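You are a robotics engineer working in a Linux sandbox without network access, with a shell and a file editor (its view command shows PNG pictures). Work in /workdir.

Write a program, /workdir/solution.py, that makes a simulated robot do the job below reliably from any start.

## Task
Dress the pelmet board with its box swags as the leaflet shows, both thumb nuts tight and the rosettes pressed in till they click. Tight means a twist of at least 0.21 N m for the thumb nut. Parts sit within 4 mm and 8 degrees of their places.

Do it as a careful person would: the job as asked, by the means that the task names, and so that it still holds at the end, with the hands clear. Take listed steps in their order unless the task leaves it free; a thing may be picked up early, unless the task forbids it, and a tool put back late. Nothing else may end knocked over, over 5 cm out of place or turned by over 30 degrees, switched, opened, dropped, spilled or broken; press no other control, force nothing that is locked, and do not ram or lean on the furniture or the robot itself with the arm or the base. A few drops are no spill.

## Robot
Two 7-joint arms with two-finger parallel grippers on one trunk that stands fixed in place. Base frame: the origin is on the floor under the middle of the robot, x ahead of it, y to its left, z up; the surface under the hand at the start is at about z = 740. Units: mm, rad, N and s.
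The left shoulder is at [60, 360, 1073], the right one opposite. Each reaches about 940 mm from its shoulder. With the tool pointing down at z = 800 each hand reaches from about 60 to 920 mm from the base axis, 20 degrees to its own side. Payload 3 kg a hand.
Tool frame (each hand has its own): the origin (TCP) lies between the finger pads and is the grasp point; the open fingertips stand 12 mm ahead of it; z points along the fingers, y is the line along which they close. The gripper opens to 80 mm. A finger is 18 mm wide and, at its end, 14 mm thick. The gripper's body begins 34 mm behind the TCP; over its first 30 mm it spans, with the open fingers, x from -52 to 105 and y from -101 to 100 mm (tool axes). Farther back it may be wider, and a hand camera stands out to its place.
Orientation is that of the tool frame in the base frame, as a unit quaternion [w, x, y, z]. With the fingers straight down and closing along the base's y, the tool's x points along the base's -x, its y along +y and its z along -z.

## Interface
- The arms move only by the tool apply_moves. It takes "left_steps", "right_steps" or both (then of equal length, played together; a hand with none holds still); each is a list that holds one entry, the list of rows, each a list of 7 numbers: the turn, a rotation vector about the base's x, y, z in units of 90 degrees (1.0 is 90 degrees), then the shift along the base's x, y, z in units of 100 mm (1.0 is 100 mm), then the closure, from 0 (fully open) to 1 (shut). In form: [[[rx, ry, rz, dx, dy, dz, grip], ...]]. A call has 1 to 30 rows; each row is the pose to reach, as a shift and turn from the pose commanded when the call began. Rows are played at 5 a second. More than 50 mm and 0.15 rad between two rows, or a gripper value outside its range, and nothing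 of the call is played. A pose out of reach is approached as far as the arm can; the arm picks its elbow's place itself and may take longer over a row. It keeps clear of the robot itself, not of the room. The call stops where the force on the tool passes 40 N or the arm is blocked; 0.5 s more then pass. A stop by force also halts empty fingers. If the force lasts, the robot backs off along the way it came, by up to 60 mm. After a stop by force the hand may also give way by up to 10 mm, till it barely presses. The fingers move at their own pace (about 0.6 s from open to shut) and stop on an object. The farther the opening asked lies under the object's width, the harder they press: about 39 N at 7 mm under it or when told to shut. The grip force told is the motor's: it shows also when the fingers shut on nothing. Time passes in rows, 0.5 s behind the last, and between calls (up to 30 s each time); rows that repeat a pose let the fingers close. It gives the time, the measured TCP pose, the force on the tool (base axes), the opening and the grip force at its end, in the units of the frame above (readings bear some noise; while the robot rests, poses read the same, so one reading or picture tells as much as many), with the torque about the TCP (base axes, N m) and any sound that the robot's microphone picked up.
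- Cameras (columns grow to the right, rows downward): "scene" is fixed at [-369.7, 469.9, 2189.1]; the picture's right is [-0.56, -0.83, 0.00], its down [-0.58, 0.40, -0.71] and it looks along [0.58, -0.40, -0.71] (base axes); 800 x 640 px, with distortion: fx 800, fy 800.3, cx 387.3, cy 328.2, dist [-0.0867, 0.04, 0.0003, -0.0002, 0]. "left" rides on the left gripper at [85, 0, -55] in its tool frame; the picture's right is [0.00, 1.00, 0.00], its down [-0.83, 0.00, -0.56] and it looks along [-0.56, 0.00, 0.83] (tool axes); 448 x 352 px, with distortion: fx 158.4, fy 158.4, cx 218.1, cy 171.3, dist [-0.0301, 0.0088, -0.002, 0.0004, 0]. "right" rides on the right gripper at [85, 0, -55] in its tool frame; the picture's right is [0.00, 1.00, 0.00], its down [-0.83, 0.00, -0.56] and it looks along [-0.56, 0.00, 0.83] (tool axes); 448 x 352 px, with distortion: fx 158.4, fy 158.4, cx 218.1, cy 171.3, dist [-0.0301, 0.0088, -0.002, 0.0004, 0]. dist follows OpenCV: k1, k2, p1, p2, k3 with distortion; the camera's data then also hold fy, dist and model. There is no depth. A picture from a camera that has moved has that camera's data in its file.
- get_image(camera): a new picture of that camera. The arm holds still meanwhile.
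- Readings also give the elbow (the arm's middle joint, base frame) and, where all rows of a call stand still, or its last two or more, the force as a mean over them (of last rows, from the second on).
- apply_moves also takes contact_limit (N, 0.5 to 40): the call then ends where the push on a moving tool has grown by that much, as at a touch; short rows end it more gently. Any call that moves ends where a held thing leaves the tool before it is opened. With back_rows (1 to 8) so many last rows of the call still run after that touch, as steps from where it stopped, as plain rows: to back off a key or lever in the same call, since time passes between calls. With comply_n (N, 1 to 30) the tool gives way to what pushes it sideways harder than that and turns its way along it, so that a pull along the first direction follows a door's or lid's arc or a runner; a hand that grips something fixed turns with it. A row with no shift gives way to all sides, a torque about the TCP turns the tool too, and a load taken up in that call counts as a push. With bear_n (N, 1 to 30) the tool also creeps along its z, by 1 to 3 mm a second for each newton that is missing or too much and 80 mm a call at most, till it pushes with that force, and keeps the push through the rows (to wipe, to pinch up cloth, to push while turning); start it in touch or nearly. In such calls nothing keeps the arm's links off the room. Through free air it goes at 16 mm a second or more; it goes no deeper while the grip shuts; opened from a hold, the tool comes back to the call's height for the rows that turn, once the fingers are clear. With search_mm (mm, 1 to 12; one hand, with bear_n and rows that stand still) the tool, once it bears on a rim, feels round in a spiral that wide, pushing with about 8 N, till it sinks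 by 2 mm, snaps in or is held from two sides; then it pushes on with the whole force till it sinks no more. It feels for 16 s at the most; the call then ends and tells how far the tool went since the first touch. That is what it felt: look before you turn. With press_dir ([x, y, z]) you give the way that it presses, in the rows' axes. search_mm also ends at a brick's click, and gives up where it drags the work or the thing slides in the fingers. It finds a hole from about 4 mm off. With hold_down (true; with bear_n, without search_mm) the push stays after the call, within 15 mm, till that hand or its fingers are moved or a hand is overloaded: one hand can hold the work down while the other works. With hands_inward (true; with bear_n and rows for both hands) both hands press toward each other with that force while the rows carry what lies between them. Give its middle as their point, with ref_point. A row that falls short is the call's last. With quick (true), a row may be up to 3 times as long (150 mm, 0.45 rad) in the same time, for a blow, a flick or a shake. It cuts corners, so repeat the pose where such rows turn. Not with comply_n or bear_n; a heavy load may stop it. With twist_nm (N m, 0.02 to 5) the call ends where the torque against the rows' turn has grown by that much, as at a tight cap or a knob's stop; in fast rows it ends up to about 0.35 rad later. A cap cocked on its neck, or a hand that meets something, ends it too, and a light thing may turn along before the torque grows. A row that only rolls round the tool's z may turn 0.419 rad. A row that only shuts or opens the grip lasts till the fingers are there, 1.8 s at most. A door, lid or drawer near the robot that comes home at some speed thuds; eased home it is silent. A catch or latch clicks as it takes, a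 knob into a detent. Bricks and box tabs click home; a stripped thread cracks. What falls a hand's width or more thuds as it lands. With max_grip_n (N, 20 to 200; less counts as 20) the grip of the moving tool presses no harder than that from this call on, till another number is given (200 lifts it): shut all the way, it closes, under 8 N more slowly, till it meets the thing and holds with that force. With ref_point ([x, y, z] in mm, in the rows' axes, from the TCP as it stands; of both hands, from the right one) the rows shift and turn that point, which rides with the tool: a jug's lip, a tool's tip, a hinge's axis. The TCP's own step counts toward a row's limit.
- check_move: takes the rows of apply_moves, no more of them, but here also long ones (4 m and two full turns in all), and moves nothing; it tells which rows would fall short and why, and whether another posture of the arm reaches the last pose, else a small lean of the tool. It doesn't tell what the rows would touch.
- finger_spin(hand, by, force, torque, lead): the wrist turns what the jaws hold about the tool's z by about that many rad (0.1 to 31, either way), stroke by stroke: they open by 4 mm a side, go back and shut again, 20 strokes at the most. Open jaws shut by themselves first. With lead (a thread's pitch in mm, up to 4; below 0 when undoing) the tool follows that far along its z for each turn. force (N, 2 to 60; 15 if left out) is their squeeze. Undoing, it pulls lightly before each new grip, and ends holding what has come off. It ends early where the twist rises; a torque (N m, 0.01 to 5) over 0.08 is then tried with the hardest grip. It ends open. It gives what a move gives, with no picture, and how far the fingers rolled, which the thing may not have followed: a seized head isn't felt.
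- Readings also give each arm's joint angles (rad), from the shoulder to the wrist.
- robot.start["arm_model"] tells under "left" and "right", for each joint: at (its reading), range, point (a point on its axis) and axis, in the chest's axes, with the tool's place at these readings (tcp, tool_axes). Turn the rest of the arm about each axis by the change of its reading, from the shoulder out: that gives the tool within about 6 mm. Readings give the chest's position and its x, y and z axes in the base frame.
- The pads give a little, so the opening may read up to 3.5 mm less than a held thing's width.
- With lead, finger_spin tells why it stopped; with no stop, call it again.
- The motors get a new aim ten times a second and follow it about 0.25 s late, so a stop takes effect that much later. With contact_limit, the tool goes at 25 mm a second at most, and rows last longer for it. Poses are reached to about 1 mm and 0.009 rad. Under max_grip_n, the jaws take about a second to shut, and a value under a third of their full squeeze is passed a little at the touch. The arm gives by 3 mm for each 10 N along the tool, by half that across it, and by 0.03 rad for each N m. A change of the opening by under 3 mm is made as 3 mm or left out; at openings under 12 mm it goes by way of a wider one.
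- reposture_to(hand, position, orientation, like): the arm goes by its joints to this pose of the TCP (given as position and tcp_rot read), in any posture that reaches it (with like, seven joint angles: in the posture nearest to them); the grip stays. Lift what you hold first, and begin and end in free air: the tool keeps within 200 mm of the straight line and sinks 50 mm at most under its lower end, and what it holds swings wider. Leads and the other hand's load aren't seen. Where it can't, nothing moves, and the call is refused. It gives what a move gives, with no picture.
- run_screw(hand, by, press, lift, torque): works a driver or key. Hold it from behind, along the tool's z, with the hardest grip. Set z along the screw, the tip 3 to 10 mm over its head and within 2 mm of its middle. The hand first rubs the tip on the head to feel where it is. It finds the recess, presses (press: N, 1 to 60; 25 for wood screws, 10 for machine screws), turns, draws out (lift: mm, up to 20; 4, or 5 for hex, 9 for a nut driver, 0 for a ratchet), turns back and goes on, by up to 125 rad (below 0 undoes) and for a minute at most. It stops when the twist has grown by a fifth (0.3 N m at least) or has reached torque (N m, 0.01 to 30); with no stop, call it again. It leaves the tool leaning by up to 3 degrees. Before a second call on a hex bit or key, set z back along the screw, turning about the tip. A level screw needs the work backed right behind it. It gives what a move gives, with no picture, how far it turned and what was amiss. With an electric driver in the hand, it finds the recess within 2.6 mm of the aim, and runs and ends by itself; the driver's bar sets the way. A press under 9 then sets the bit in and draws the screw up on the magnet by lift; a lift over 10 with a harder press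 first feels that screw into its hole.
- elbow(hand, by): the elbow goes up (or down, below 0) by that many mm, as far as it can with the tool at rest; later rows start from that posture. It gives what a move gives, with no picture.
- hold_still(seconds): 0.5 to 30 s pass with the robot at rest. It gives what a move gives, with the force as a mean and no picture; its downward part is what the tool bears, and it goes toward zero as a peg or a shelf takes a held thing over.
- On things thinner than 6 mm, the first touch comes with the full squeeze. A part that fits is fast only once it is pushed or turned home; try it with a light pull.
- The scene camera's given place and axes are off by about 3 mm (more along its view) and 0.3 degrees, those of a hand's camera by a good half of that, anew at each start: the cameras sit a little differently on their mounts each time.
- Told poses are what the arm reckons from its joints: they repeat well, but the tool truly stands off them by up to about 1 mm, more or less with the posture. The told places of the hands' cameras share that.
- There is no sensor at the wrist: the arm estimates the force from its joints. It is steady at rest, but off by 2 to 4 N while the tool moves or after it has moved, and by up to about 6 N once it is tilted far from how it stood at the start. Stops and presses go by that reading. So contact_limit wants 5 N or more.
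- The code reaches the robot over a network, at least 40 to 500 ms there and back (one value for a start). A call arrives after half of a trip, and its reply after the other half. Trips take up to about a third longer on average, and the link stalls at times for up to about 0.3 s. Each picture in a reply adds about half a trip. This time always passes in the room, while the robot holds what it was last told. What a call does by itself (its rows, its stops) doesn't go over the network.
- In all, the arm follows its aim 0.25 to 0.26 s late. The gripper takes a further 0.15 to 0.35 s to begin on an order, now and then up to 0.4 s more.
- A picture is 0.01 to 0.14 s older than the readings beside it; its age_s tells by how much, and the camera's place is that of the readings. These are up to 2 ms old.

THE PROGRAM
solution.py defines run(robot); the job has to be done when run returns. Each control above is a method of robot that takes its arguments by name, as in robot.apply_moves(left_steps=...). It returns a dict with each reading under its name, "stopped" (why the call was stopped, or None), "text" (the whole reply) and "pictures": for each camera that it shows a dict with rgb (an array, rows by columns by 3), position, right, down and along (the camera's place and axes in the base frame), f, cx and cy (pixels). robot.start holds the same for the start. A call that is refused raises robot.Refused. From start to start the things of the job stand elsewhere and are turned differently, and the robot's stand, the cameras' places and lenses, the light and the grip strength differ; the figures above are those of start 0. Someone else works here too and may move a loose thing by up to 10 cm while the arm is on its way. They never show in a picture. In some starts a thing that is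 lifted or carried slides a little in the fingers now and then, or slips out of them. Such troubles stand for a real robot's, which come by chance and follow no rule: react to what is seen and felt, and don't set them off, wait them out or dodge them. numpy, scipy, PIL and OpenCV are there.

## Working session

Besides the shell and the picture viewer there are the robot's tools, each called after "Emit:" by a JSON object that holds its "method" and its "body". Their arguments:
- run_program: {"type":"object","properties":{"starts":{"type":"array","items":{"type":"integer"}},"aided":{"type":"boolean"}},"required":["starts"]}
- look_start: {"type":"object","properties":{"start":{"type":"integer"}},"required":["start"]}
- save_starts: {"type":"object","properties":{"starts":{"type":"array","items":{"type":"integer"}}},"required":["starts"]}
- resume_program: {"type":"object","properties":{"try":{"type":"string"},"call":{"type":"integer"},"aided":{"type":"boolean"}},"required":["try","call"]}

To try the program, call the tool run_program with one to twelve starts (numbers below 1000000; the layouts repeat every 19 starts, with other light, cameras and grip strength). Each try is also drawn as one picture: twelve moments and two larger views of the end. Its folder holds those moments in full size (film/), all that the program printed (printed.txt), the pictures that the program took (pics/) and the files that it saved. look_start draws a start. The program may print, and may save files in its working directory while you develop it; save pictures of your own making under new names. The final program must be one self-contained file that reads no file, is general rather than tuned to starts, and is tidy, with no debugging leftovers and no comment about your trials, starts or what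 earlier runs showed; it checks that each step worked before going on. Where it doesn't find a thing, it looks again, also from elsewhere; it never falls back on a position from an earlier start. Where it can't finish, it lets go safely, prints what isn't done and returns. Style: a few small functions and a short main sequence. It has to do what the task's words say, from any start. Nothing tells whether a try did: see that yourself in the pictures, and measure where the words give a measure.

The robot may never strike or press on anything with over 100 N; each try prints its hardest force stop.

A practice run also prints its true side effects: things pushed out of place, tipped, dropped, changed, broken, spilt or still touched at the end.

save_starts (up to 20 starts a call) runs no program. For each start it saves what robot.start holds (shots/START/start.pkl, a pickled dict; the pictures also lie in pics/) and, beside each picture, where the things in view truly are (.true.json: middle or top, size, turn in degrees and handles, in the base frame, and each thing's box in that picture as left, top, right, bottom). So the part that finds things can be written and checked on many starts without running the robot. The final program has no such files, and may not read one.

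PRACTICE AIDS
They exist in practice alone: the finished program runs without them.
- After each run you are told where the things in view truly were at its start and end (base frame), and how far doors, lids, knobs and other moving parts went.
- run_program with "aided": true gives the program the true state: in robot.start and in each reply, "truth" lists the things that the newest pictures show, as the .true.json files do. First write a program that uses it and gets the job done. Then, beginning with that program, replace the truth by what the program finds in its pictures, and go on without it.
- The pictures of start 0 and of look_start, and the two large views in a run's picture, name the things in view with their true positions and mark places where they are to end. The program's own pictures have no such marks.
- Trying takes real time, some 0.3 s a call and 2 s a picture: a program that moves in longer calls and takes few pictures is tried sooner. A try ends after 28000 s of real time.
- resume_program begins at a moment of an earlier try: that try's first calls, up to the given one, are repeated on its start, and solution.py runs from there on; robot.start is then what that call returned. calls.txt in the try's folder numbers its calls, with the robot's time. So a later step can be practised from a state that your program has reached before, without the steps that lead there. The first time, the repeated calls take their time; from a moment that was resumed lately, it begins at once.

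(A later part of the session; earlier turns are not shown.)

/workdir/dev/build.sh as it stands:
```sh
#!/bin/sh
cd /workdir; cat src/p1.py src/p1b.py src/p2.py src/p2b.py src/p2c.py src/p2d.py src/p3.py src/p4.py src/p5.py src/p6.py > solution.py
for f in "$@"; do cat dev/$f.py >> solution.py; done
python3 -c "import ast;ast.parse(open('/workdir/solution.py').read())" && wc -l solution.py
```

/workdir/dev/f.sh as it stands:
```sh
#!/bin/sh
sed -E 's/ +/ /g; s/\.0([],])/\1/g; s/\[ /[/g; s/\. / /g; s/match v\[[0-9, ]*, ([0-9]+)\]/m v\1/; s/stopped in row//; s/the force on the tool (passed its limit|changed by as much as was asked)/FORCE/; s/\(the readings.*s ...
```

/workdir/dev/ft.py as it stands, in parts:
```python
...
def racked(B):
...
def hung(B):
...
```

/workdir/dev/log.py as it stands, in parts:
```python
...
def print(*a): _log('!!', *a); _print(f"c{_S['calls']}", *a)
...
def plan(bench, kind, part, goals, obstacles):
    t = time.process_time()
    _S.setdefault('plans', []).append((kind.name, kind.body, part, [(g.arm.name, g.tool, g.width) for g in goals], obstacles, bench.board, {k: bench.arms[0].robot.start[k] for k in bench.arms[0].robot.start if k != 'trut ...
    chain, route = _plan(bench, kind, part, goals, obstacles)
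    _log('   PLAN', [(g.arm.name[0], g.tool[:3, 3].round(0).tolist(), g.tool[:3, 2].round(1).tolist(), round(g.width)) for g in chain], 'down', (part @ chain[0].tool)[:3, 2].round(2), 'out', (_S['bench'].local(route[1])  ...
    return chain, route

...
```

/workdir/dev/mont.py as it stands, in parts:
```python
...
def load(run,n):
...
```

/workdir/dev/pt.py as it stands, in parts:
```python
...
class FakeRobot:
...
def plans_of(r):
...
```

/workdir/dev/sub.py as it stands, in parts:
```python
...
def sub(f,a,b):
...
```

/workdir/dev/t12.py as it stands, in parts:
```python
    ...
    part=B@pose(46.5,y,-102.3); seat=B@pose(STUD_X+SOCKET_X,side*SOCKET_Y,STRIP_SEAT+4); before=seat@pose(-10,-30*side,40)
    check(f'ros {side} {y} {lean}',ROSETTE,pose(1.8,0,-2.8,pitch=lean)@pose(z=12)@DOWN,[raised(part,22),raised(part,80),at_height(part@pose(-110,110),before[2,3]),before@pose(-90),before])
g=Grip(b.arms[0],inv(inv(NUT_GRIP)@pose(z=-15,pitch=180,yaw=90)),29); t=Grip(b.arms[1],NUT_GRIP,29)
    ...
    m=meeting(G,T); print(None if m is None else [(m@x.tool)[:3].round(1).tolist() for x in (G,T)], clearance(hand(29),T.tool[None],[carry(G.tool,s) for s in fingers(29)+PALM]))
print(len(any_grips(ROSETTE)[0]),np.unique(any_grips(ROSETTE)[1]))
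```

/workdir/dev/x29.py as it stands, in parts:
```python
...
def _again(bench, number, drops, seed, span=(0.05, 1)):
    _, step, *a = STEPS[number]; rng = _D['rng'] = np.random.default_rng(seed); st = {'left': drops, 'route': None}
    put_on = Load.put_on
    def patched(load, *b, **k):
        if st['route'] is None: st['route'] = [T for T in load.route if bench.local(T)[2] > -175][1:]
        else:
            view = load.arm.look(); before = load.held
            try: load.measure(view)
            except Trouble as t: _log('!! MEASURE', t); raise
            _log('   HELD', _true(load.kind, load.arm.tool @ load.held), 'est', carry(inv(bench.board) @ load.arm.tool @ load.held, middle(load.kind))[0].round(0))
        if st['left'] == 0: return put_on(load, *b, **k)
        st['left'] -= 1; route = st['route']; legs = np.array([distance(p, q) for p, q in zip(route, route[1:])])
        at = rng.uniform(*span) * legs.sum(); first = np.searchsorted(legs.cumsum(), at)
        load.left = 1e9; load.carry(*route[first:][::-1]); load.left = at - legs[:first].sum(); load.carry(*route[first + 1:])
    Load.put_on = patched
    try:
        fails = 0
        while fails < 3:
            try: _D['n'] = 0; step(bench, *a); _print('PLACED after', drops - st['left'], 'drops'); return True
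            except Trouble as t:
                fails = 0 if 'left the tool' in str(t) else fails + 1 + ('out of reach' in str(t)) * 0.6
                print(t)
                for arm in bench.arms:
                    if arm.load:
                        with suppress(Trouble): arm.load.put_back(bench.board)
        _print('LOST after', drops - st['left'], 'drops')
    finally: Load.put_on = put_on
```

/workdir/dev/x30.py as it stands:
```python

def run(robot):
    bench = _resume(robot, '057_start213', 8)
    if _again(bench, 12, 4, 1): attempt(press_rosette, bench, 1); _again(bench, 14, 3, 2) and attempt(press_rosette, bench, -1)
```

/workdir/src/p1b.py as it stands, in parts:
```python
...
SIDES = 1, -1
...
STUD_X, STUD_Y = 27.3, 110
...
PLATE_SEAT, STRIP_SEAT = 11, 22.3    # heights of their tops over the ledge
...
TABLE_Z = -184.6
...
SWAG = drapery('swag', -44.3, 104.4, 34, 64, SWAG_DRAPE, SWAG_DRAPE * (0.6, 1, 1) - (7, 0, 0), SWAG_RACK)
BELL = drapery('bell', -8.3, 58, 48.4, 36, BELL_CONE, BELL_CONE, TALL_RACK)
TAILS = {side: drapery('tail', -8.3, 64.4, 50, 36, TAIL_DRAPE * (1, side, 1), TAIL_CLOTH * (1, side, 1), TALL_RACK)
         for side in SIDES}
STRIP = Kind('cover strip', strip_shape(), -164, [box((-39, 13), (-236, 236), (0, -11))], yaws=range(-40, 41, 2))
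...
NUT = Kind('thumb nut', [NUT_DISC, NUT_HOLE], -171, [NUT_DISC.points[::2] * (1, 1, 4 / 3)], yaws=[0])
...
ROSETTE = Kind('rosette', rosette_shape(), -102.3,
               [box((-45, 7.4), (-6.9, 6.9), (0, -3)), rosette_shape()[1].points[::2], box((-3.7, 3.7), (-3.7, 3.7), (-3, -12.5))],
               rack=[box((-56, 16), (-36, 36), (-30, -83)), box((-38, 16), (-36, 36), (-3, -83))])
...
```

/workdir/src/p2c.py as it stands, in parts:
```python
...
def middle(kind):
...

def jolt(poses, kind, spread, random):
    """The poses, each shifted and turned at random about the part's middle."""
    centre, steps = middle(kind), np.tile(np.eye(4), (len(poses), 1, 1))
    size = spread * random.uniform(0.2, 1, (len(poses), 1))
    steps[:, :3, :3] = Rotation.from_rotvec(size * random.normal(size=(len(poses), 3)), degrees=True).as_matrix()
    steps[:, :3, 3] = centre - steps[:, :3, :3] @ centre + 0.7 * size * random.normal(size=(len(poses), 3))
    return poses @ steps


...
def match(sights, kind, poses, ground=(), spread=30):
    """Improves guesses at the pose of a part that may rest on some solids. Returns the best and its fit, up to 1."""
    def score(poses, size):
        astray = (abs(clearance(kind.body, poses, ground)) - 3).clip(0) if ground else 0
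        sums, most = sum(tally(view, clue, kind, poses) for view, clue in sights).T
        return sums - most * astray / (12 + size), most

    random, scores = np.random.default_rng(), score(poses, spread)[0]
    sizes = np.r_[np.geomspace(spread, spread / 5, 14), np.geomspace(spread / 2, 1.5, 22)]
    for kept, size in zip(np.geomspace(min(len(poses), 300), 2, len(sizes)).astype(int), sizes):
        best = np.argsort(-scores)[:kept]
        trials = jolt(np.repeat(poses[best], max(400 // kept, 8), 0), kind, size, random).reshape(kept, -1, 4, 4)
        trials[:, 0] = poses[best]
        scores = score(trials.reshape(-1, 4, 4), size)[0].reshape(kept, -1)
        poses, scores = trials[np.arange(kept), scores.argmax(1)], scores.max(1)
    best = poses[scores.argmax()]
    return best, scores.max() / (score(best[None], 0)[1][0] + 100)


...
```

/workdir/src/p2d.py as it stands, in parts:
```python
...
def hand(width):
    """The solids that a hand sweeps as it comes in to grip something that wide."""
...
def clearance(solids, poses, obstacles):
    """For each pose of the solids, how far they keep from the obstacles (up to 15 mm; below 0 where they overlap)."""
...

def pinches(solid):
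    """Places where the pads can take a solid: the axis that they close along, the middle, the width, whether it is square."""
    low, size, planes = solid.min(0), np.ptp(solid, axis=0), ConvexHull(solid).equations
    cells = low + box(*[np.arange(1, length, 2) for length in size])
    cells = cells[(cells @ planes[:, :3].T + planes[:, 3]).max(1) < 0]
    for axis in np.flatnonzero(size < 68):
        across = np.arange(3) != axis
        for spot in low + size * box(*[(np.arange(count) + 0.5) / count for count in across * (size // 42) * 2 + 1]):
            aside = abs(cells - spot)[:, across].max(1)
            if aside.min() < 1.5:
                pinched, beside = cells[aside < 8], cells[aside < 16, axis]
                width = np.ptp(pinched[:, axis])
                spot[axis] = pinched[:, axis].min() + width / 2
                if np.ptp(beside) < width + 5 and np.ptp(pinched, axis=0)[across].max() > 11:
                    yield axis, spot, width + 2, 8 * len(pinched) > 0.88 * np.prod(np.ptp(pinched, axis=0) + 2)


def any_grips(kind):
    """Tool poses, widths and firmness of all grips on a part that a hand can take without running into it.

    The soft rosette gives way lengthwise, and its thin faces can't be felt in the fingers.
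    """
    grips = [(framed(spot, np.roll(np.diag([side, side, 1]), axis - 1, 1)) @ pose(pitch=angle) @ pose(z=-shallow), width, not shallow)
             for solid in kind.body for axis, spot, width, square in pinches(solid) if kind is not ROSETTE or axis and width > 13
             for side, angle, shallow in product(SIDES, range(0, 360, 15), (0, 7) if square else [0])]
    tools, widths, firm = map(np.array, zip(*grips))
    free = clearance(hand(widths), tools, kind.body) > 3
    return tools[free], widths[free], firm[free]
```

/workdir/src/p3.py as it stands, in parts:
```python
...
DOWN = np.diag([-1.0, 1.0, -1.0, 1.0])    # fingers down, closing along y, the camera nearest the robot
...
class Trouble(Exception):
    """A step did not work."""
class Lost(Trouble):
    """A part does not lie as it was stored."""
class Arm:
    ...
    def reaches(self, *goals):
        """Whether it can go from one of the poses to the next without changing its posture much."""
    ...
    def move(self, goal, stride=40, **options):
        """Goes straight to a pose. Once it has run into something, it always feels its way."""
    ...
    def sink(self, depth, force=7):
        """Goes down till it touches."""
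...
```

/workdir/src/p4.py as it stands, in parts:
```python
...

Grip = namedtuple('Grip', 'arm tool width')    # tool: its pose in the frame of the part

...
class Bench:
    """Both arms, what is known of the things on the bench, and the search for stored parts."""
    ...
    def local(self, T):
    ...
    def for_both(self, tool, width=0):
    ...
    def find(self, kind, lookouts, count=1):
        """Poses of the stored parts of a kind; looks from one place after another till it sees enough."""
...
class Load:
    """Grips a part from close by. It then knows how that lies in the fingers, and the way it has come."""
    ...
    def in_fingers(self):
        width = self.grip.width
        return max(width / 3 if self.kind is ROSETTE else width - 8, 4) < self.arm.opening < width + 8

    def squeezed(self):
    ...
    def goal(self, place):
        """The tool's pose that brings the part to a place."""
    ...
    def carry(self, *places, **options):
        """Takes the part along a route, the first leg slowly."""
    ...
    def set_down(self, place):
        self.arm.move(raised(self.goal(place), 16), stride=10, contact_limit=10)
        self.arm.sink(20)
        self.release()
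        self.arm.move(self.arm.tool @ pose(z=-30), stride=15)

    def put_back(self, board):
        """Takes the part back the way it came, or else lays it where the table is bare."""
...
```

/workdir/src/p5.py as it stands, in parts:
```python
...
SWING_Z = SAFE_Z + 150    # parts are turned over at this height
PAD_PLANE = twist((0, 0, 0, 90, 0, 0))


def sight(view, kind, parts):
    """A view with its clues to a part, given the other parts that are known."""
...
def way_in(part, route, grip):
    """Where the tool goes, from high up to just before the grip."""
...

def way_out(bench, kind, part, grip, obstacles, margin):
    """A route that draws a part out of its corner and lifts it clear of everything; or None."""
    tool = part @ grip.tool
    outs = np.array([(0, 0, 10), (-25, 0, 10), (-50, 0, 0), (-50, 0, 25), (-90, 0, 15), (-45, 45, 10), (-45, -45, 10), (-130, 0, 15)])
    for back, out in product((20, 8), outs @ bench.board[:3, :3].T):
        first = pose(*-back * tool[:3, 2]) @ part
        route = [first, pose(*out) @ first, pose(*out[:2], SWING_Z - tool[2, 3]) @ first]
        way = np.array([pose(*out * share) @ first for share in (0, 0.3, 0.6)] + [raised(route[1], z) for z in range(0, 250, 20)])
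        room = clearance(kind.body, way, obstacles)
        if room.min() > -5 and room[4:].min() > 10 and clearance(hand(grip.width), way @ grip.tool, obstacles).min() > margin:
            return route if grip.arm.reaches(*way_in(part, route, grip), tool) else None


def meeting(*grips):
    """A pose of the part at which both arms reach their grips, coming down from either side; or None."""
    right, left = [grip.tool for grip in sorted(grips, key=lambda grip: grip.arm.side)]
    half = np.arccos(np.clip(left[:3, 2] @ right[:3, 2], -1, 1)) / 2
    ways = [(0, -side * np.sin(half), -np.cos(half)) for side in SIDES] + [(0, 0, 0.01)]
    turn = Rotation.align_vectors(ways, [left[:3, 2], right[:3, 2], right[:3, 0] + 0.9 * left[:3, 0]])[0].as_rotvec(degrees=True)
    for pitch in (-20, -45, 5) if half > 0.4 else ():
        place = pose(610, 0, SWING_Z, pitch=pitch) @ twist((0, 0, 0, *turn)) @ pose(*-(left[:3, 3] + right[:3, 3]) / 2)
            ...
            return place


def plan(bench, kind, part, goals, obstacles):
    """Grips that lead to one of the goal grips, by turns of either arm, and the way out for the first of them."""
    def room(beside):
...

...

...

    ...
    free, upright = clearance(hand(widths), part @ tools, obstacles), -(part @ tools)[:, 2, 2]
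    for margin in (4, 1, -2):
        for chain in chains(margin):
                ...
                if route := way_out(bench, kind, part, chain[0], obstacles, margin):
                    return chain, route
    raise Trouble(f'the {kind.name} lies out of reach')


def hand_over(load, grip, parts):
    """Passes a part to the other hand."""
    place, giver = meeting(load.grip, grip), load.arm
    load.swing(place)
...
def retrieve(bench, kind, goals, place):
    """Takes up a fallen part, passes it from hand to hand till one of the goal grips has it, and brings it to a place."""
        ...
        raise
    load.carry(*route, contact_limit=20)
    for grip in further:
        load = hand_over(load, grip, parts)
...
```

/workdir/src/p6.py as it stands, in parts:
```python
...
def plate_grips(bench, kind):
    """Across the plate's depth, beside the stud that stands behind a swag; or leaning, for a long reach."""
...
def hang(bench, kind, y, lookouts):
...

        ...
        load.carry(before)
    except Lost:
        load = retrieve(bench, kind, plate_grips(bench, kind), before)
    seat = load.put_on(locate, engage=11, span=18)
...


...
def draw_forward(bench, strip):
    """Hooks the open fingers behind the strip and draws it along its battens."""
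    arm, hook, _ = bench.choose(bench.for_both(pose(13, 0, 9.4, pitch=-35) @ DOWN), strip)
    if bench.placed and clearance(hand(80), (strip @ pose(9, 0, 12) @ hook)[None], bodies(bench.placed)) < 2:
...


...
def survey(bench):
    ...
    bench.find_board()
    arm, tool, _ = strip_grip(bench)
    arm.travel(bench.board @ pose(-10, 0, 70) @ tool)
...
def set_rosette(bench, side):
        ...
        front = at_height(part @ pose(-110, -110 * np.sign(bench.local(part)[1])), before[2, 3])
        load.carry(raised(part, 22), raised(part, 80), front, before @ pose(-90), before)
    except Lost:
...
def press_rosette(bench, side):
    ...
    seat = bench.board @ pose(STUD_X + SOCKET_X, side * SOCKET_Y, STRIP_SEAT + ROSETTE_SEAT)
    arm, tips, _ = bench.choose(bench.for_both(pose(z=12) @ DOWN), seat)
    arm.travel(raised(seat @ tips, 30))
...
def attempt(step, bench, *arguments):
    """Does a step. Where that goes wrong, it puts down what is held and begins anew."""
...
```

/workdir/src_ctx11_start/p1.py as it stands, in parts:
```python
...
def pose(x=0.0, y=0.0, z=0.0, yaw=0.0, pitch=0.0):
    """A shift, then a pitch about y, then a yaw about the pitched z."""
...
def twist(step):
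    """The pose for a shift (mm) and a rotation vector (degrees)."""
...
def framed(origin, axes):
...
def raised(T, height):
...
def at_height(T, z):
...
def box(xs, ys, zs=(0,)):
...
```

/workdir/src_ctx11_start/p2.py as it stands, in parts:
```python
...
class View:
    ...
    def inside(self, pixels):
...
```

```bash
cd /workdir && cat > dev/t20.py <<'EOF'
from pt import *
import glob
def cells_of(kind):
    out=[]
    for solid in kind.body:
        low,size,planes=solid.min(0),np.ptp(solid,axis=0),ConvexHull(solid).equations
        c=low+box(*[np.arange(1,l,4) for l in size]); out.append(c[(c@planes[:,:3].T+planes[:,3]).max(1)<0])
    return np.vstack(out)
def snatches(b,kind,part,obstacles,count=6000):
    rnd=np.random.default_rng(0); cells=carry(part,cells_of(kind))
    ax=b.board[:3,:3]@Rotation.from_rotvec(rnd.normal(size=(count,3))*(22,22,0)+(0,-15,0),degrees=True).as_matrix()@Rotation.from_euler('z',rnd.uniform(-180,180,(count,1)),degrees=True).as_matrix()@DOWN[:3,:3]
    T=np.tile(np.eye(4),(count,1,1)); T[:,:3,:3]=ax; T[:,:3,3]=rnd.choice(cells,count)-ax[:,:,2]*rnd.uniform(0,9,(count,1))
    L=carry(inv(T),cells); inside=(abs(L[...,0])<9)&(L[...,2]<10)&(L[...,2]>-30)
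    lo,hi=np.where(inside,L[...,1],99).min(1),np.where(inside,L[...,1],-99).max(1)
    ok=(hi-lo<62)&(inside.sum(1)>0); T,lo,hi,n=T[ok],lo[ok],hi[ok],inside[ok].sum(1)
    T[:,:3,3]+=T[:,:3,1]*((lo+hi)/2)[:,None]; w=hi-lo+4
    free=clearance(hand(w),T,obstacles); own=np.full(len(T),-9.); k=free>-2
    if k.any(): own[k]=clearance(hand(w[k]),T[k],[carry(part,s) for s in kind.body])
    return T,w,n,free,own
if __name__=='__main__':
  for d in sorted(glob.glob('/workdir/runs/*/plans.pkl')):
    r=d.split('/')[-2]
    if int(r[:3])<int(sys.argv[1]) or int(r[:3])>int(sys.argv[2]): continue
    seen=[]
    for b,kind,part,goals,obstacles in plans_of(r):
        if kind is None: continue
        c=b.local(part@pose(*middle(kind)))
        if any(norm(c-s)<25 for s in seen): continue
        seen.append(c)
        try: ch,_=plan(b,kind,part,goals,obstacles); res=f'plan{len(ch)}'
        except Trouble: res='NONE'
        out=''
        if res=='NONE':
            T,w,n,free,own=snatches(b,kind,part,obstacles)
            for m in (3,0):
                k=np.flatnonzero((free>m)&(own>1)); k=k[np.argsort(-n[k])][:25]
                g=[i for i in k if any(a.reaches(T[i]) for a in b.arms)]
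                out+=f' m{m}: {len(k)}/{len(g)}'+(f' n{n[g[0]]} w{w[g[0]]:.0f} f{free[g[0]]:.0f}' if g else '')
        print(r,kind.name,c.round(0),res,out,flush=True)
EOF
cd dev && (timeout 560 python3 t20.py 46 51 > /tmp/a.txt 2>&1 & timeout 560 python3 t20.py 52 60 > /tmp/b.txt 2>&1; wait); cat /tmp/a.txt /tmp/b.txt | ./f.sh 120
```

```text
046_start0 bell [-52 -9 -171.] plan2 
046_start1 bell [-72 195 -136.] plan3 
046_start1 bell [-119 -584 -176.] plan2 
046_start1 tail [-59 67 -101.] plan2 
047_start0 bell [-53 -25 -171.] plan2 
047_start0 tail [-144 -272 -155.] NONE m3: 25/25 n309 w63 f7 m0: 25/25 n504 w65 f1
047_start0 tail [-193 -155 -117.] plan3 
047_start0 tail [-170 -201 -97.] plan3 
047_start1 bell [-69 162 -111.] plan3 
047_start1 tail [-56 177 -177.] NONE m3: 16/16 n190 w55 f13 m0: 25/25 n200 w57 f3
047_start2 bell [-53 2 -120.] plan3 
047_start2 tail [-170 -11 -108.] NONE m3: 25/25 n298 w66 f4 m0: 25/25 n362 w58 f1
047_start2 tail [-165 164 -106.] plan2 
047_start3 bell [-151 138 -116.] plan2 
047_start3 bell [-157 41 -120.] plan2 
047_start5 bell [-58 278 -129.] plan3 
047_start6 bell [-67 258 -155.] plan2 
047_start6 bell [-110 560 -156.] plan2 
048_start0 bell [-69 -14 -113.] plan2 
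048_start0 tail [-73 -299 -153.] plan3 
048_start0 tail [-106 53 -135.] plan3 
048_start2 bell [-52 -0 -122.] plan3 
048_start2 tail [-75 300 -163.] plan3 
048_start2 tail [-109 540 -174.] plan2 
048_start2 tail [-159 540 -177.] plan2 
048_start3 bell [-69 339 -126.] NONE m3: 11/11 n175 w65 f3 m0: 23/23 n233 w66 f0
048_start5 bell [-12 312 -55.] plan3 
048_start5 bell [-102 276 -178.] NONE m3: 9/9 n217 w63 f7 m0: 16/16 n295 w65 f1
048_start6 bell [-33 244 -177.] NONE m3: 0/0 m0: 2/2 n87 w48 f3
048_start7 bell [-68 173 -124.] plan3 
048_start7 tail [-86 231 -155.] plan3 
051_start0 bell [-69 -12 -113.] plan2 
051_start0 tail [-28 -181 80.] plan1 
051_start0 tail [-41 -293 -150.] plan3 
051_start10 bell [-71 193 -176.] plan2 
051_start10 tail [-80 99 -153.] plan3 
051_start11 bell [-21 -4 39.] plan2 
051_start11 bell [-70 -33 -160.] plan3 
051_start2 bell [-50 -2 -123.] plan3 
051_start2 tail [-34 42 93.] plan2 
051_start5 bell [-97 263 -177.] NONE m3: 2/2 n106 w56 f5 m0: 13/13 n180 w65 f3
051_start7 bell [-67 183 -112.] plan3 
051_start7 bell [-110 -561 -176.] plan2 
051_start7 bell [-199 -613 -157.] plan2 
051_start8 bell [-72 103 -130.] plan3 
051_start8 bell [-112 -562 -176.] plan2 
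051_start8 tail [-20 154 -144.] NONE m3: 25/25 n244 w55 f7 m0: 25/25 n244 w55 f7
051_start9 bell [-47 3 -122.] plan3 
051_start9 tail [-42 127 -150.] NONE m3: 3/3 n93 w65 f5 m0: 5/5 n163 w65 f1
052_start1 thumb nut [-33 -342 -61.] NONE m3: 25/24 n109 w31 f10 m0: 25/23 n112 w30 f1
052_start1 rosette [-212 -216 -171.] NONE m3: 25/25 n84 w41 f3 m0: 25/24 n86 w41 f1
052_start12 thumb nut [-25 58 -178.] NONE m3: 0/0 m0: 0/0
052_start12 rosette [-214 199 -176.] plan3 
052_start3 thumb nut [-30 -336 -60.] NONE m3: 25/24 n105 w31 f4 m0: 25/25 n108 w31 f3
052_start3 rosette [-211 -201 -172.] plan2 
052_start4 thumb nut [-53 -113 -176.] NONE m3: 0/0 m0: 1/1 n14 w23 f0
052_start4 rosette [-107 -60 -169.] plan3 
052_start4 rosette [-69 126 -164.] NONE m3: 25/25 n72 w59 f5 m0: 25/25 n91 w60 f0
052_start4 rosette [-215 -173 -179.] NONE m3: 25/25 n82 w41 f4 m0: 25/25 n86 w41 f1
052_start6 thumb nut [-116 110 -174.] NONE m3: 25/25 n48 w28 f4 m0: 25/25 n59 w30 f1
052_start6 rosette [-211 -173 -172.] NONE m3: 25/25 n81 w41 f5 m0: 25/24 n86 w41 f1
053_start13 tail [-98 142 -147.] plan2 
053_start13 tail [21 105 25.] plan2 
053_start17 rosette [-212 225 -179.] plan3 
053_start17 rosette [-44 -313 -173.] NONE m3: 3/3 n25 w24 f3 m0: 6/6 n28 w28 f1
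053_start4 tail [-54 299 -157.] plan3 
053_start4 rosette [-211 206 -170.] NONE m3: 25/25 n85 w41 f6 m0: 25/25 n92 w59 f1
054_start12 rosette [-85 -197 -154.] NONE m3: 25/24 n83 w65 f7 m0: 25/19 n92 w64 f2
054_start15 rosette [-214 204 -177.] plan3 
054_start17 rosette [-185 -253 -171.] NONE m3: 25/23 n78 w41 f4 m0: 25/25 n79 w41 f0
054_start3 rosette [-210 -192 -177.] plan3 
054_start6 rosette [-210 -195 -177.] plan3 
055_start1 rosette [-46 -306 -169.] NONE m3: 8/8 n35 w31 f5 m0: 13/13 n35 w31 f5
055_start12 rosette [-42 -271 -168.] NONE m3: 9/7 n38 w22 f5 m0: 17/14 n55 w37 f2
055_start3 rosette [-43 -400 -173.] NONE m3: 0/0 m0: 0/0
055_start6 rosette [-23 -230 -167.] NONE m3: 0/0 m0: 0/0
055_start8 rosette [-54 -179 -173.] plan3 
055_start8 rosette [-106 -487 -153.] NONE m3: 25/25 n53 w26 f8 m0: 25/25 n53 w26 f8
055_start9 rosette [-100 -178 -173.] NONE m3: 25/25 n66 w41 f3 m0: 25/25 n69 w40 f2
058_start216 tail [-34 245 -177.] NONE m3: 0/0 m0: 0/0
058_start221 rosette [-152 62 -151.] plan2 
058_start221 rosette [-79 540 -153.] plan2 
058_start221 rosette [-115 -486 -154.] NONE m3: 25/25 n51 w26 f7 m0: 25/25 n51 w26 f7
060_start213 rosette [-65 238 -171.] NONE m3: 25/25 n41 w42 f5 m0: 25/25 n70 w61 f1
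```

```bash
cd /workdir && cat > dev/t21.py <<'EOF'
from t20 import *
START=plans_of('047_start1')[0][0].arms[0].robot.start
def bench(n):
    b=Bench(FakeRobot(START)); B=b.board=pose(736.9,-150.3,924.6)
    R=racked(B); H=hung(B); b.racks=[carry(P,s) for k,P in R.values() for s in k.rack]+[carry(B@pose(49.5,y,-102.3),s) for y in (-404,-476) for s in ROSETTE.rack]
    b.placed=(list(H.values())+[(STRIP,B@pose(STUD_X,0,STRIP_SEAT))])[:n]
    return b
def stable(kind,com=None):
    P=np.vstack(kind.body); h=ConvexHull(P); com=cells_of(kind).mean(0) if com is None else com; out=[]
    for eq,s in zip(h.equations,h.simplices):
        n=eq[:3]; q=com-n*(com@n+eq[3]); A=P[s]; w=np.linalg.lstsq(np.c_[A,np.ones(3)].T,np.r_[q,1],rcond=None)[0]
        if w.min()>-0.02 and not any(n@m>0.99 for m,_ in out): out.append((n,-(com@n+eq[3])))
    return out,com
def lying(b,kind,n,h,com,x,y,yaw):
    T=np.eye(4); T[:3,:3]=Rotation.align_vectors([(0,0,-1)],[n])[0].as_matrix()
    return b.board@pose(x,y,TABLE_Z+h,yaw=yaw)@T@pose(*-com)
if __name__=='__main__':
    name=sys.argv[1]
    kind,n,xy={'ros':(ROSETTE,6,(-150,0)),'tail':(TAILS[1],3,(-110,540)),'bell':(BELL,2,(-110,540)),'swag':(SWAG,0,(-110,560))}[name]
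    b=bench(n); goals=b.for_both(pose(-27,0,1)@DOWN,12.2) if kind is ROSETTE else plate_grips(b,kind)
    if kind is TAILS[1]: goals=goals[1:]
    S,com=stable(kind)
    for nn,h in S:
        res=[]
        for yaw in range(0,360,72):
            try: res.append(len(plan(b,kind,lying(b,kind,nn,h,com,*xy,yaw),goals,b.obstacles())[0]))
            except Trouble: res.append(0)
        print(name,nn.round(2),round(h),res,flush=True)
EOF
cd dev && (timeout 500 python3 t21.py ros > /tmp/a.txt 2>&1; timeout 300 python3 t21.py swag >> /tmp/a.txt 2>&1) & cd /workdir/dev && (timeout 280 python3 t21.py tail > /tmp/b.txt 2>&1; timeout 280 python3 t21.py bell >> /tmp/b.txt 2>&1); wait; cat /tmp/a.txt /tmp/b.txt | /workdir/dev/f.sh 120
```

```text
ros [0.19 -0.93 0.3 ] 16 [0, 0, 0, 0, 0]
ros [0.27 0.57 -0.78] 18 [0, 0, 0, 0, 0]
ros [0.16 0.58 0.8 ] 16 [0, 0, 0, 0, 0]
ros [0.16 -0.58 0.8 ] 16 [0, 0, 0, 0, 0]
ros [0.24 -0.97 0 ] 17 [0, 0, 0, 0, 0]
ros [0.19 0.93 0.3 ] 16 [0, 0, 0, 0, 0]
ros [0.26 -0.92 -0.3 ] 16 [0, 0, 0, 0, 0]
ros [0.26 0.92 -0.3 ] 17 [0, 0, 0, 0, 0]
ros [0.24 0.97 -0 ] 17 [0, 0, 0, 0, 0]
ros [0.27 -0.57 -0.78] 17 [0, 0, 0, 0, 0]
ros [0.2 0 0.98] 15 [0, 0, 0, 0, 0]
ros [-1 -0 -0.] 16 [2, 0, 2, 2, 2]
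ros [0.29 -0 -0.96] 17 [3, 3, 1, 1, 3]
swag [0.98 0 -0.2 ] 21 [0, 0, 0, 0, 0]
swag [0 0 1.] 55 [2, 2, 2, 2, 2]
swag [-0 -1 -0.] 109 [2, 2, 2, 1, 1]
swag [0 0.55 -0.83] 76 [1, 3, 2, 2, 2]
swag [0 -0.55 -0.83] 75 [1, 2, 1, 1, 1]
swag [0 0.22 -0.98] 73 [1, 1, 1, 2, 1]
swag [0 -0.22 -0.98] 73 [1, 1, 1, 2, 1]
swag [-1 0.03 -0 ] 12 [0, 0, 0, 0, 0]
swag [-0 1 -0.] 109 [1, 2, 2, 2, 2]
tail [-1 0 -0.03] 13 [3, 3, 3, 3, 3]
tail [0.76 -0.52 -0.38] 30 [3, 0, 3, 3, 3]
tail [0.98 0 -0.22] 26 [3, 3, 3, 3, 3]
tail [0 0 1.] 51 [3, 3, 3, 3, 3]
tail [0 1 -0.] 30 [3, 3, 3, 3, 3]
tail [-0 -1 -0.01] 34 [3, 3, 3, 3, 3]
bell [0 -1 0.01] 29 [2, 2, 2, 2, 2]
bell [-1 0 0.03] 16 [2, 2, 2, 2, 3]
bell [-0 1 0.01] 29 [2, 2, 2, 2, 2]
bell [-0 0 1.] 41 [2, 2, 2, 2, 2]
bell [0.94 -0 -0.33] 22 [2, 3, 3, 2, 2]
```

```bash
cd /workdir && grep -h "TRUTH gold rosette" runs/05[2-9]*/log.txt runs/06*/log.txt | sed -E 's/tool.*//; s/ +/ /g; s/\[ /[/' | awk '{gsub(/[\[\]]/,""); if ($6+0<800) print $4,$5,$6,$7,$8}' | sort -u | head -50
```

```text
114. -865. 756. -39. 105.
154. -823. 757. 61. 134.
561. -403. 757. -99. 162.
620. -633. 771. -158. 90.
628. -635. 771. 164. 90.
633. -328. 753. -86. 24.
634. -210. 753. 114. 24.
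635. -625. 753. 71. 48.
638. -465. 757. -82. 134.
652. -333. 754. -72. 66.
669. -26. 760. 179. 105.
673. 85. 754. 26. 76.
677. -174. 757. 49. 134.
679. -330. 753. -84. 24.
680. 287. 771. 121. 90.
689. -552. 753. -94. 48.
690. -453. 756. 10. 105.
690. -461. 756. 9. 105.
690. -469. 754. -106. 76.
691. -478. 756. 8. 105.
691. -551. 756. 8. 105.
691. -628. 763. -90. 2.
692. -417. 757. 34. 134.
707. -338. 757. 43. 134.
710. -379. 757. 49. 162.
744. -513. 754. -41. 76.
761. -514. 753. -110. 50.
```

```bash
cd /workdir && cp -r src src_ctx12_start && cat dev/sub.py && python3 - <<'EOF'
import sys; sys.path.insert(0,'dev')
from sub import *
sub('p2d','''def pinches(solid):
    """Places where the pads can take a solid: the axis that they close along, the middle, the width, whether it is square."""
    low, size, planes = solid.min(0), np.ptp(solid, axis=0), ConvexHull(solid).equations
    cells = low + box(*[np.arange(1, length, 2) for length in size])
    cells = cells[(cells @ planes[:, :3].T + planes[:, 3]).max(1) < 0]
    for axis in np.flatnonzero(size < 68):
''','''def filling(solid):
    cells, planes = solid.min(0) + box(*[np.arange(1, length, 2) for length in np.ptp(solid, axis=0)]), ConvexHull(solid).equations
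    return cells[(cells @ planes[:, :3].T + planes[:, 3]).max(1) < 0]


def pinches(solid):
    """Places where the pads can take a solid: the axis that they close along, the middle, the width, whether it is square."""
    low, size, cells = solid.min(0), np.ptp(solid, axis=0), filling(solid)
    for axis in np.flatnonzero(size < 68):
''')
EOF
sed -n 1,200p dev/t6.py | head -30
```

```text
def _p(f): return '/workdir/' + (f if '.' in f else f'src/{f}.py')
def sub(f,a,b):
    f=_p(f); s=open(f).read(); assert s.count(a)==1,(f,a,s.count(a)); open(f,'w').write(s.replace(a,b))
def between(f,a,b,new):
    f=_p(f); s=open(f).read(); assert s.count(a)==1,(f,a,s.count(a)); i=s.index(a); k=s.index(b,i) if b else len(s); open(f,'w').write(s[:i]+new+s[k:])
from pt import *
import re
def redo(r,last,name,placed):
    V=[vload(r,n) for n in range(last-6,last+1)]; B=V[0].d['board']; H=hung(B); kind=H[name][0]
    b=Bench(FakeRobot(plans_of('047_start1')[0][0].arms[0].robot.start)); b.board=B; parts=[H[p] for p in placed]; side=np.sign(round(b.local(H[name][1])[1]))
    for v,y in zip(V,(400,110,-110,-400)):
        stored = (STRIP, NUT) if abs(y) < 250 else (SWAG, BELL, TAILS[np.sign(y)], ROSETTE)
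        parts += [(o, T) for o in stored if o is not kind or side * y < 0 for T in b.spot(o, v, y)]
    spots = carry(B, box(range(-240, 120, 10), range(-620, 620, 10), np.arange(TABLE_Z, 50, 10)))
    out=[]
    for k in (7,7):
        S=[sight(v,kind,parts) for v in V[:k]]; t=time.time(); T,q=match(S,kind,guesses(S,kind,spots),b.obstacles(parts))
        out.append('q %.2f %s tilt %.0f %.0fs'%(q,carry(inv(B)@T,middle(kind))[0].round(0),np.degrees(np.arccos(T[2,2])),time.time()-t))
    tr=[l for l in open(rundir(r)+'/log.txt') if f'{last}] q' in l][0]
    print(r,last,name,*out,re.search(r'TRUE.*? vs',tr).group(0))
    return flip(draw(V[4],[carry(T,s) for s in kind.body],sc=1),r)
S=['swagL','swagR']
if __name__=='__main__':
  grid([redo('047_start0',62,'tailR',S+['bell','tailL']),redo('047_start2',60,'tailL',S+['bell']),redo('047_start3',40,'bell',S),redo('047_start6',38,'bell',S),redo('047_start6',55,'bell',S),redo('047_start1',60,'tailL',S+['bell']),redo('046_start1',93,'tailL',S+['bell']),redo('047_start2',38,'bell',S),redo('047_start0',38,'bell',S)],3,'a')
```

```bash
cd /workdir && python3 - <<'EOF'
import sys; sys.path.insert(0,'dev')
from sub import *
between('p2d','def pinches(solid):',None,'''def pinches(solid):
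    """Places where the pads can take a solid: the axis that they close along, the middle, the width, whether it is square."""
    low, size, cells = solid.min(0), np.ptp(solid, axis=0), filling(solid)
    for axis in range(3):
        across = np.arange(3) != axis
        for spot in low + size * box(*[(np.arange(count) + 0.5) / count for count in across * (size // 42) * 2 + 1]):
            aside = abs(cells - spot)[:, across].max(1)
            if aside.min() < 1.5:
                pinched, beside = cells[aside < 8], cells[aside < 16, axis]
                width = np.ptp(pinched[:, axis])
                spot[axis] = pinched[:, axis].min() + width / 2
                if width < 66 and np.ptp(beside) < width + 5 and np.ptp(pinched, axis=0)[across].max() > 11:
                    yield axis, spot, width + 2, 8 * len(pinched) > 0.88 * np.prod(np.ptp(pinched, axis=0) + 2)


def square_grips(kind):
    """Tool poses, widths and firmness of the grips that take a part as it lies, without running into it.

    The soft rosette is taken across its arm or across its disc, any way round.
    """
    grips = []
    for roll, solid in product(range(0, 90, 15), kind.body):
        if not roll or kind is ROSETTE and solid is kind.body[1]:
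            slant = twist((0, 0, 0, roll, 0, 0))
            grips += [(slant @ framed(spot, np.roll(np.diag([side, side, 1]), axis - 1, 1)) @ pose(pitch=angle) @ pose(z=-shallow), width, not shallow)
                      for axis, spot, width, square in pinches(carry(inv(slant), solid)) if kind is not ROSETTE or axis and width > 13
                      for side, angle, shallow in product(SIDES, range(0, 360, 15), (0, 7) if square else [0])]
    tools, widths, firm = map(np.array, zip(*grips))
    free = clearance(hand(widths), tools, kind.body) > 3
    return tools[free], widths[free], firm[free]


def loose_grips(kind, part, obstacles):
    """Tool poses and widths, the best first, that have any bit of a part between the pads and keep clear of the rest."""
    random = np.random.default_rng()
    cells = random.choice(np.vstack([filling(solid) for solid in kind.body]), 500)
    tools = np.tile(np.eye(4), (30000, 1, 1))
    tools[:, :3, :3], tools[:, :3, 3] = Rotation.random(len(tools)).as_matrix(), random.choice(cells, len(tools))
    for spread in (8, 6, 4, 0):
        tools = tools[(part @ tools)[:, 2, 2] < -0.6]
        x, y, z = carry(inv(tools), cells).T
        between = (abs(x) < 9) & (z < 10) & (z > -30)
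        low, high = np.where(between, y, 40).min(0), np.where(between, y, -40).max(0)
        tools[:, :3, 3] += tools[:, :3, 1] * (low + high)[:, None] / 2
        widths = (high - low + 4).clip(0)
        room = np.minimum(clearance(hand(widths), part @ tools, obstacles), clearance(hand(widths), tools, kind.body))
        best = np.argsort(-room.clip(None, 5) - 2 * np.log(between.sum(0) + 1e-9))[:200]
        if not spread:
            return [(tools[i], widths[i]) for i in best if room[i] > 1 and widths[i] > 4]
        tools = np.r_[tools[best], jolt(np.repeat(tools[best], 6, 0), np.zeros(3), spread, random)]
''')
sub('p2c','''def jolt(poses, kind, spread, random):
    """The poses, each shifted and turned at random about the part's middle."""
    centre, steps = middle(kind), np.tile(np.eye(4), (len(poses), 1, 1))
''','''def jolt(poses, centre, spread, random):
    """The poses, each shifted and turned at random about a point of its own."""
    steps = np.tile(np.eye(4), (len(poses), 1, 1))
''')
sub('p2c','max(400 // kept, 8), 0), kind, size, random)','max(400 // kept, 8), 0), middle(kind), size, random)')
sub('p5','any_grips(kind)','square_grips(kind)')
sub('p4',"Grip = namedtuple('Grip', 'arm tool width')    # tool: its pose in the frame of the part","Grip = namedtuple('Grip', 'arm tool width loose', defaults=[False])    # tool: its pose in the frame of the part")
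sub('p4',"""        return max(width / 3 if self.kind is ROSETTE else width - 8, 4) < self.arm.opening < width + 8
""","""        least = 1 if self.grip.loose else max(width / 3 if self.kind is ROSETTE else width - 8, 4)
        return least < self.arm.opening < width + 8
""")
sub('p4','''        self.arm.move(raised(self.goal(place), 16), stride=10, contact_limit=10)
        self.arm.sink(20)
''','''        self.arm.move(raised(self.goal(place), 16), stride=10, contact_limit=10)
        self.let_go()

    def let_go(self):
        self.arm.sink(29)
''')
between('p5','def way_out(','def meeting(','''def way_out(bench, kind, part, grip, obstacles, margin, outs=WAYS_OUT):
    """A route that draws a part out of its corner and lifts it clear of everything; or None."""
    tool = part @ grip.tool
    for back, out in product((20, 8), outs @ bench.board[:3, :3].T):
        first = pose(*-back * tool[:3, 2]) @ part
        route = [first, pose(*out) @ first, pose(*out[:2], SWING_Z - tool[2, 3]) @ first]
        way = np.array([pose(*out * share) @ first for share in (0, 0.3, 0.6)] + [raised(route[1], z) for z in range(0, 250, 20)])
        room = clearance(kind.body, way, obstacles)
        if room.min() > -5 and room[4:].min() > 10 and clearance(hand(grip.width), way @ grip.tool, obstacles).min() > margin:
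            return route if grip.arm.reaches(*way_in(part, route, grip), tool) else None


''')
sub('p5',"PAD_PLANE = twist((0, 0, 0, 90, 0, 0))\n","""PAD_PLANE = twist((0, 0, 0, 90, 0, 0))
OPEN_X = -140             # midway between the drapes and the table's edge
WAYS_OUT = (0, 0, 10), (-25, 0, 10), (-50, 0, 0), (-50, 0, 25), (-90, 0, 15), (-45, 45, 10), (-45, -45, 10), (-130, 0, 15)
""")
sub('p5','for margin in (4, 1, -2):','for margin in (4, 1):')
sub('p5','''                    return chain, route
    raise Trouble''','''                    return chain, route
    into_the_open = box([OPEN_X - bench.local(part @ pose(*middle(kind)))[0]], (0, -50, 50), (5, 25))
    nearer_first = sorted(bench.arms, key=lambda arm: norm(part[:3, 3] - arm.shoulder))
    for (tool, width), arm in product(loose_grips(kind, part, obstacles), nearer_first):
        if route := way_out(bench, kind, part, Grip(arm, tool, width, True), obstacles, 1, into_the_open):
            return [Grip(arm, tool, width, True)], route
    raise Trouble''')
sub('p5','''    load.carry(*route, contact_limit=20)
''','''    load.carry(*route[:2 if pick.loose else 3], contact_limit=20)
    if pick.loose:
        load.let_go()
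        raise Trouble(f'the {kind.name} had to be drawn out of a corner')
''')
sub('p6',"arm, hook, _ = bench","arm, hook, *_ = bench")
sub('p6',"arm, tool, _ = strip_grip","arm, tool, *_ = strip_grip")
sub('p6',"arm, tips, _ = bench","arm, tips, *_ = bench")
EOF
cat > dev/t22.py <<'EOF'
from pt import *
import glob
for d in sorted(glob.glob('/workdir/runs/*/plans.pkl')):
    r=d.split('/')[-2]
    if int(r[:3])<int(sys.argv[1]) or int(r[:3])>int(sys.argv[2]): continue
    seen=[]
    for b,kind,part,goals,obstacles in plans_of(r):
        if kind is None or kind is NUT: continue
        c=b.local(part@pose(*middle(kind)))
        if any(norm(c-s)<25 for s in seen) or c[0]<-205: continue
        seen.append(c); t=time.time()
        try:
            ch,route=plan(b,kind,part,goals,obstacles); g=ch[0]
            if not g.loose: print(f'[{len(ch)}]',end='',flush=True); continue
            res=f'loose {g.arm.name[0]} w{g.width:.0f} free {clearance(hand(g.width),(part@g.tool)[None],obstacles)[0]:.0f} dir {(part@g.tool)[:3,2].round(1)} out {(b.local(route[1])-b.local(part)).round(0)}'
        except Trouble: res='NONE'
        print(r,kind.name,c.round(0),res,f'{time.time()-t:.0f}s',flush=True)
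EOF
cd dev && (timeout 560 python3 t22.py 46 51 > /tmp/a.txt 2>&1 & timeout 560 python3 t22.py 52 60 > /tmp/b.txt 2>&1; wait); cat /tmp/a.txt /tmp/b.txt | ./f.sh 150
```

```text
[2][3][2][2]047_start0 bell [-53 -25 -171.] loose r w47 free 6 dir [0.2 -0 -1 ] out [-90 1 25.] 6s
047_start0 tail [-144 -272 -155.] NONE 55s
[3][3][3]047_start1 tail [-56 177 -177.] loose r w52 free 11 dir [0.3 0.3 -0.9] out [-91 -6 23.] 8s
[3]047_start2 tail [-170 -11 -108.] loose r w56 free 9 dir [0.2 0.4 -0.9] out [27 -8 23.] 94s
[2][2][2][3][2][2][2][3][3][3][3][2][2]048_start3 bell [-69 339 -126.] loose l w62 free 9 dir [0.5 0.5 -0.7] out [-81 -60 39.] 8s
[3]048_start5 bell [-102 276 -178.] loose l w62 free 7 dir [0.3 0.2 -0.9] out [-45 -54 23.] 24s
048_start6 bell [-33 244 -177.] loose l w46 free 3 dir [0.2 0 -1 ] out [-110 -50 25.] 7s
[3][3][2][1][3][2][3][2][3][3][2]051_start5 bell [-97 263 -177.] loose l w61 free 7 dir [0.4 0.2 -0.9] out [-51 -55 23.] 7s
[3][2][2][3][2]051_start8 tail [-20 154 -144.] loose l w59 free 10 dir [0.8 0.1 -0.6] out [-135 -3 37.] 8s
[3]051_start9 tail [-42 127 -150.] loose r w46 free 2 dir [0.5 -0.5 -0.7] out [-102 -46 31.] 8s
[3]052_start4 rosette [-69 126 -164.] loose r w62 free 5 dir [0.5 0 -0.9] out [-80 -0 23.] 9s
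053_start13 tail [-98 142 -147.] loose r w55 free 5 dir [-0.1 -0.2 -1 ] out [-41 -48 33.] 7s
[2]053_start17 rosette [-44 -313 -173.] loose r w29 free 4 dir [0.3 -0.4 -0.9] out [-102 58 22.] 89s
[3]054_start12 rosette [-85 -197 -154.] loose r w66 free 6 dir [0.5 0 -0.9] out [-64 -0 22.] 8s
054_start17 rosette [-185 -253 -171.] loose r w41 free 5 dir [0 -0 -1.] out [44 0 25.] 11s
055_start1 rosette [-46 -306 -169.] loose r w24 free 4 dir [0.3 -0.3 -0.9] out [-101 55 23.] 68s
055_start12 rosette [-42 -271 -168.] loose r w13 free 5 dir [0.4 -0.1 -0.9] out [-105 51 24.] 30s
055_start3 rosette [-43 -400 -173.] NONE 10s
055_start6 rosette [-23 -230 -167.] NONE 8s
[3]055_start8 rosette [-106 -487 -153.] loose r w23 free 11 dir [-0.1 0.5 -0.9] out [-32 -10 22.] 10s
[3]058_start216 tail [-34 245 -177.] loose l w5 free 2 dir [0.5 0.3 -0.8] out [-116 -5 22.] 7s
[2][2]058_start221 rosette [-115 -486 -154.] loose r w28 free 7 dir [0.2 0.1 -1 ] out [-29 -1 25.] 9s
060_start213 rosette [-65 238 -171.] loose r w19 free 5 dir [0.5 -0 -0.9] out [-86 0 22.] 8s
```

```bash
cd /workdir && python3 - <<'EOF'
import sys; sys.path.insert(0,'dev')
from sub import *
sub('p2d','for i in best if room[i] > 1','for i in best[:40] if room[i] > 1')
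sub('p6',"front, before @ pose(-90), before)","front @ pose(-60, 60), before @ pose(-115), before)")
sub('dev/x30.py',"_again(bench, 12, 4, 1): attempt(press_rosette, bench, 1); _again(bench, 14, 3, 2)","_again(bench, 12, 4, 5): attempt(press_rosette, bench, 1); _again(bench, 14, 3, 6)")
sub('dev/x29.py',"    Load.put_on = patched\n","    Load.put_on = patched\n    find = Bench.find\n    def only_one(self, kind, lookouts, count=1):\n        if kind is ROSETTE and st['route'] is not None: raise Lost('dropped')\n        return find(self, kind, lookouts, count)\n    Bench.find = only_one\n")
sub('dev/x29.py',"finally: Load.put_on = put_on","finally: Load.put_on = put_on; Bench.find = find")
sub('dev/x29.py',"fails + 1 + ('out of reach' in str(t)) * 0.6","fails + 1 + ('out of reach' in str(t)) * 0.6 - ('drawn out' in str(t)) * 0.4")
sub('dev/log.py',"[(g.arm.name[0], g.tool","[(g.arm.name[0] + 'L' * g.loose, g.tool")
EOF
grep -n "front" src/p6.py
```

```text
24:    """Takes a swag, tail or bell off its rack and along the front of the board, no higher than it has to go."""
270:        front = at_height(part @ pose(-110, -110 * np.sign(bench.local(part)[1])), before[2, 3])
271:        load.carry(raised(part, 22), raised(part, 80), front @ pose(-60, 60), before @ pose(-115), before)
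```

```bash
cd /workdir && python3 - <<'EOF'
import sys; sys.path.insert(0,'dev')
from sub import *
between('p6',"        front = at_height(part @ pose(-110","    except Lost:\n        load = retrieve(bench, ROSETTE","""        slant = [at_height(part @ pose(-way, -way * np.sign(bench.local(part)[1])), before[2, 3]) for way in (110, 170)]
        load.carry(raised(part, 22), raised(part, 80), *slant, before @ pose(-115), before)
""")
sub('dev/t12.py',"at_height(part@pose(-110,110),before[2,3]),before@pose(-90)","at_height(part@pose(-110,110),before[2,3]),at_height(part@pose(-170,170),before[2,3]),before@pose(-115)")
sub('dev/t12.py',"print(len(any_grips(ROSETTE)[0]),np.unique(any_grips(ROSETTE)[1]))","print(len(square_grips(ROSETTE)[0]),np.unique(square_grips(ROSETTE)[1]))")
EOF
cd dev && python3 t12.py | ./f.sh 150; timeout 400 python3 t21.py ros | ./f.sh 100; cd .. && dev/build.sh log drop res x29 x30
```

```text
ros 1 -404 0 ['1/9', '15/13', '15/15', '15/15', '15/15']
ros 1 -404 -6 ['-7/9', '15/13', '15/15', '15/15', '15/15']
ros 1 -476 0 ['15/9', '15/15', '15/15', '15/15', '15/15']
ros 1 -476 -6 ['15/9', '15/15', '15/15', '15/15', '15/15']
ros -1 -404 0 ['1/9', '15/13', '15/15', '15/15', '15/15']
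ros -1 -404 -6 ['-7/9', '15/13', '15/15', '15/15', '15/15']
ros -1 -476 0 ['15/9', '15/15', '15/15', '15/15', '15/15']
ros -1 -476 -6 ['15/9', '15/15', '15/15', '15/15', '15/15']
[[[0.4, 0.9, 0, 610], [0, -0, 1, -9.8], [0.9, -0.4, -0, 1184.6]], [[-0.9, -0.4, -0, 610], [0, -0, -1, 9.8], [0.4, -0.9, 0, 1184.6]]] [14.5]
[[[-0.9, -0.4, 0, 610], [-0, -0, -1, 9.8], [0.4, -0.9, 0, 1184.6]], [[0.4, 0.9, -0, 610], [0, 0, 1, -9.8], [0.9, -0.4, 0, 1184.6]]] [14.5]
964 [14 38 40.]
ros [0.19 -0.93 0.3 ] 16 [1, 1, 1, 1, 1]
ros [0.27 0.57 -0.78] 18 [3, 3, 3, 3, 3]
ros [0.16 0.58 0.8 ] 16 [1, 1, 1, 1, 1]
ros [0.16 -0.58 0.8 ] 16 [1, 1, 1, 1, 1]
ros [0.24 -0.97 0 ] 17 [1, 1, 1, 1, 1]
ros [0.19 0.93 0.3 ] 16 [1, 1, 1, 1, 1]
1686 solution.py
```

```bash
cd /workdir/dev && cat > t23.py <<'EOF'
from t21 import *
b=bench(6); kind=ROSETTE; S,com=stable(kind); goals=b.for_both(pose(-27,0,1)@DOWN,12.2)
tools,widths,firm=square_grips(kind); obstacles=b.obstacles()
for nn,h in S[:5]:
    part=lying(b,kind,nn,h,com,-150,0,72)
    free,up=clearance(hand(widths),part@tools,obstacles),-(part@tools)[:,2,2]
    g=goals[0]; room=clearance(hand(widths),tools,[carry(g.tool,s) for s in hand(g.width)])
    k=np.flatnonzero((free>1)&(up>0.3))
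    print(nn.round(2),len(k),[(tools[i][:3,3].round(0).tolist(),tools[i][:3,2].round(1).tolist(),widths[i],round(free[i]),round(room[i])) for i in k[np.argsort(-room[k])][:4]])
EOF
python3 t23.py | sed 's/np.float64//g' | ./f.sh 260
```

```text
[0.19 -0.93 0.3 ] 32 [([-54, 4, -11], [0.7, -0.6, 0.4], (40.0), 2, 0), ([-54, 5, -10], [0.7, -0.7, 0.2], (40.0), 8, -5), ([-53, 5, -11], [0.5, -0.7, 0.4], (40.0), 3, -6), ([-53, 5, -11], [0.5, -0.8, 0.4], (40.0), 3, -6)]
[0.27 0.57 -0.78] 24 [([-55, -3, -6], [0.9, 0.4, -0.4], (40.0), 3, -11), ([-53, -3, -3], [0.5, 0.4, -0.8], (40.0), 8, -11), ([-53, -3, -3], [0.5, 0.4, -0.8], (40.0), 8, -11), ([-54, -4, -5], [0.7, 0.5, -0.5], (40.0), 4, -12)]
[0.16 0.58 0.8 ] 20 [([-55, -2, -11], [0.9, 0.4, 0.4], (40.0), 3, 4), ([-55, -1, -11], [0.9, 0.3, 0.4], (40.0), 5, 4), ([-49, -3, -14], [-0, 0.5, 0.9], (40.0), 9, 4), ([-49, 0, -8], [-0, 0.5, 0.9], (40.0), 2, 4)]
[0.16 -0.58 0.8 ] 19 [([-55, 1, -11], [0.9, -0.3, 0.4], (40.0), 1, 4), ([-49, -0, -8], [0, -0.5, 0.9], (40.0), 2, 4), ([-49, 3, -14], [0, -0.5, 0.9], (40.0), 9, 4), ([-49, -0, -8], [0, -0.5, 0.9], (40.0), 2, 4)]
[0.24 -0.97 0 ] 31 [([-53, 6, -10], [0.5, -0.8, 0.2], (40.0), 3, -7), ([-53, 6, -10], [0.5, -0.8, 0.2], (40.0), 3, -7), ([-55, 4, -9], [0.9, -0.5, 0], (38.0), 11, -13), ([-49, 0, -9], [0, -1, 0], (38.0), 7, -13)]
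```

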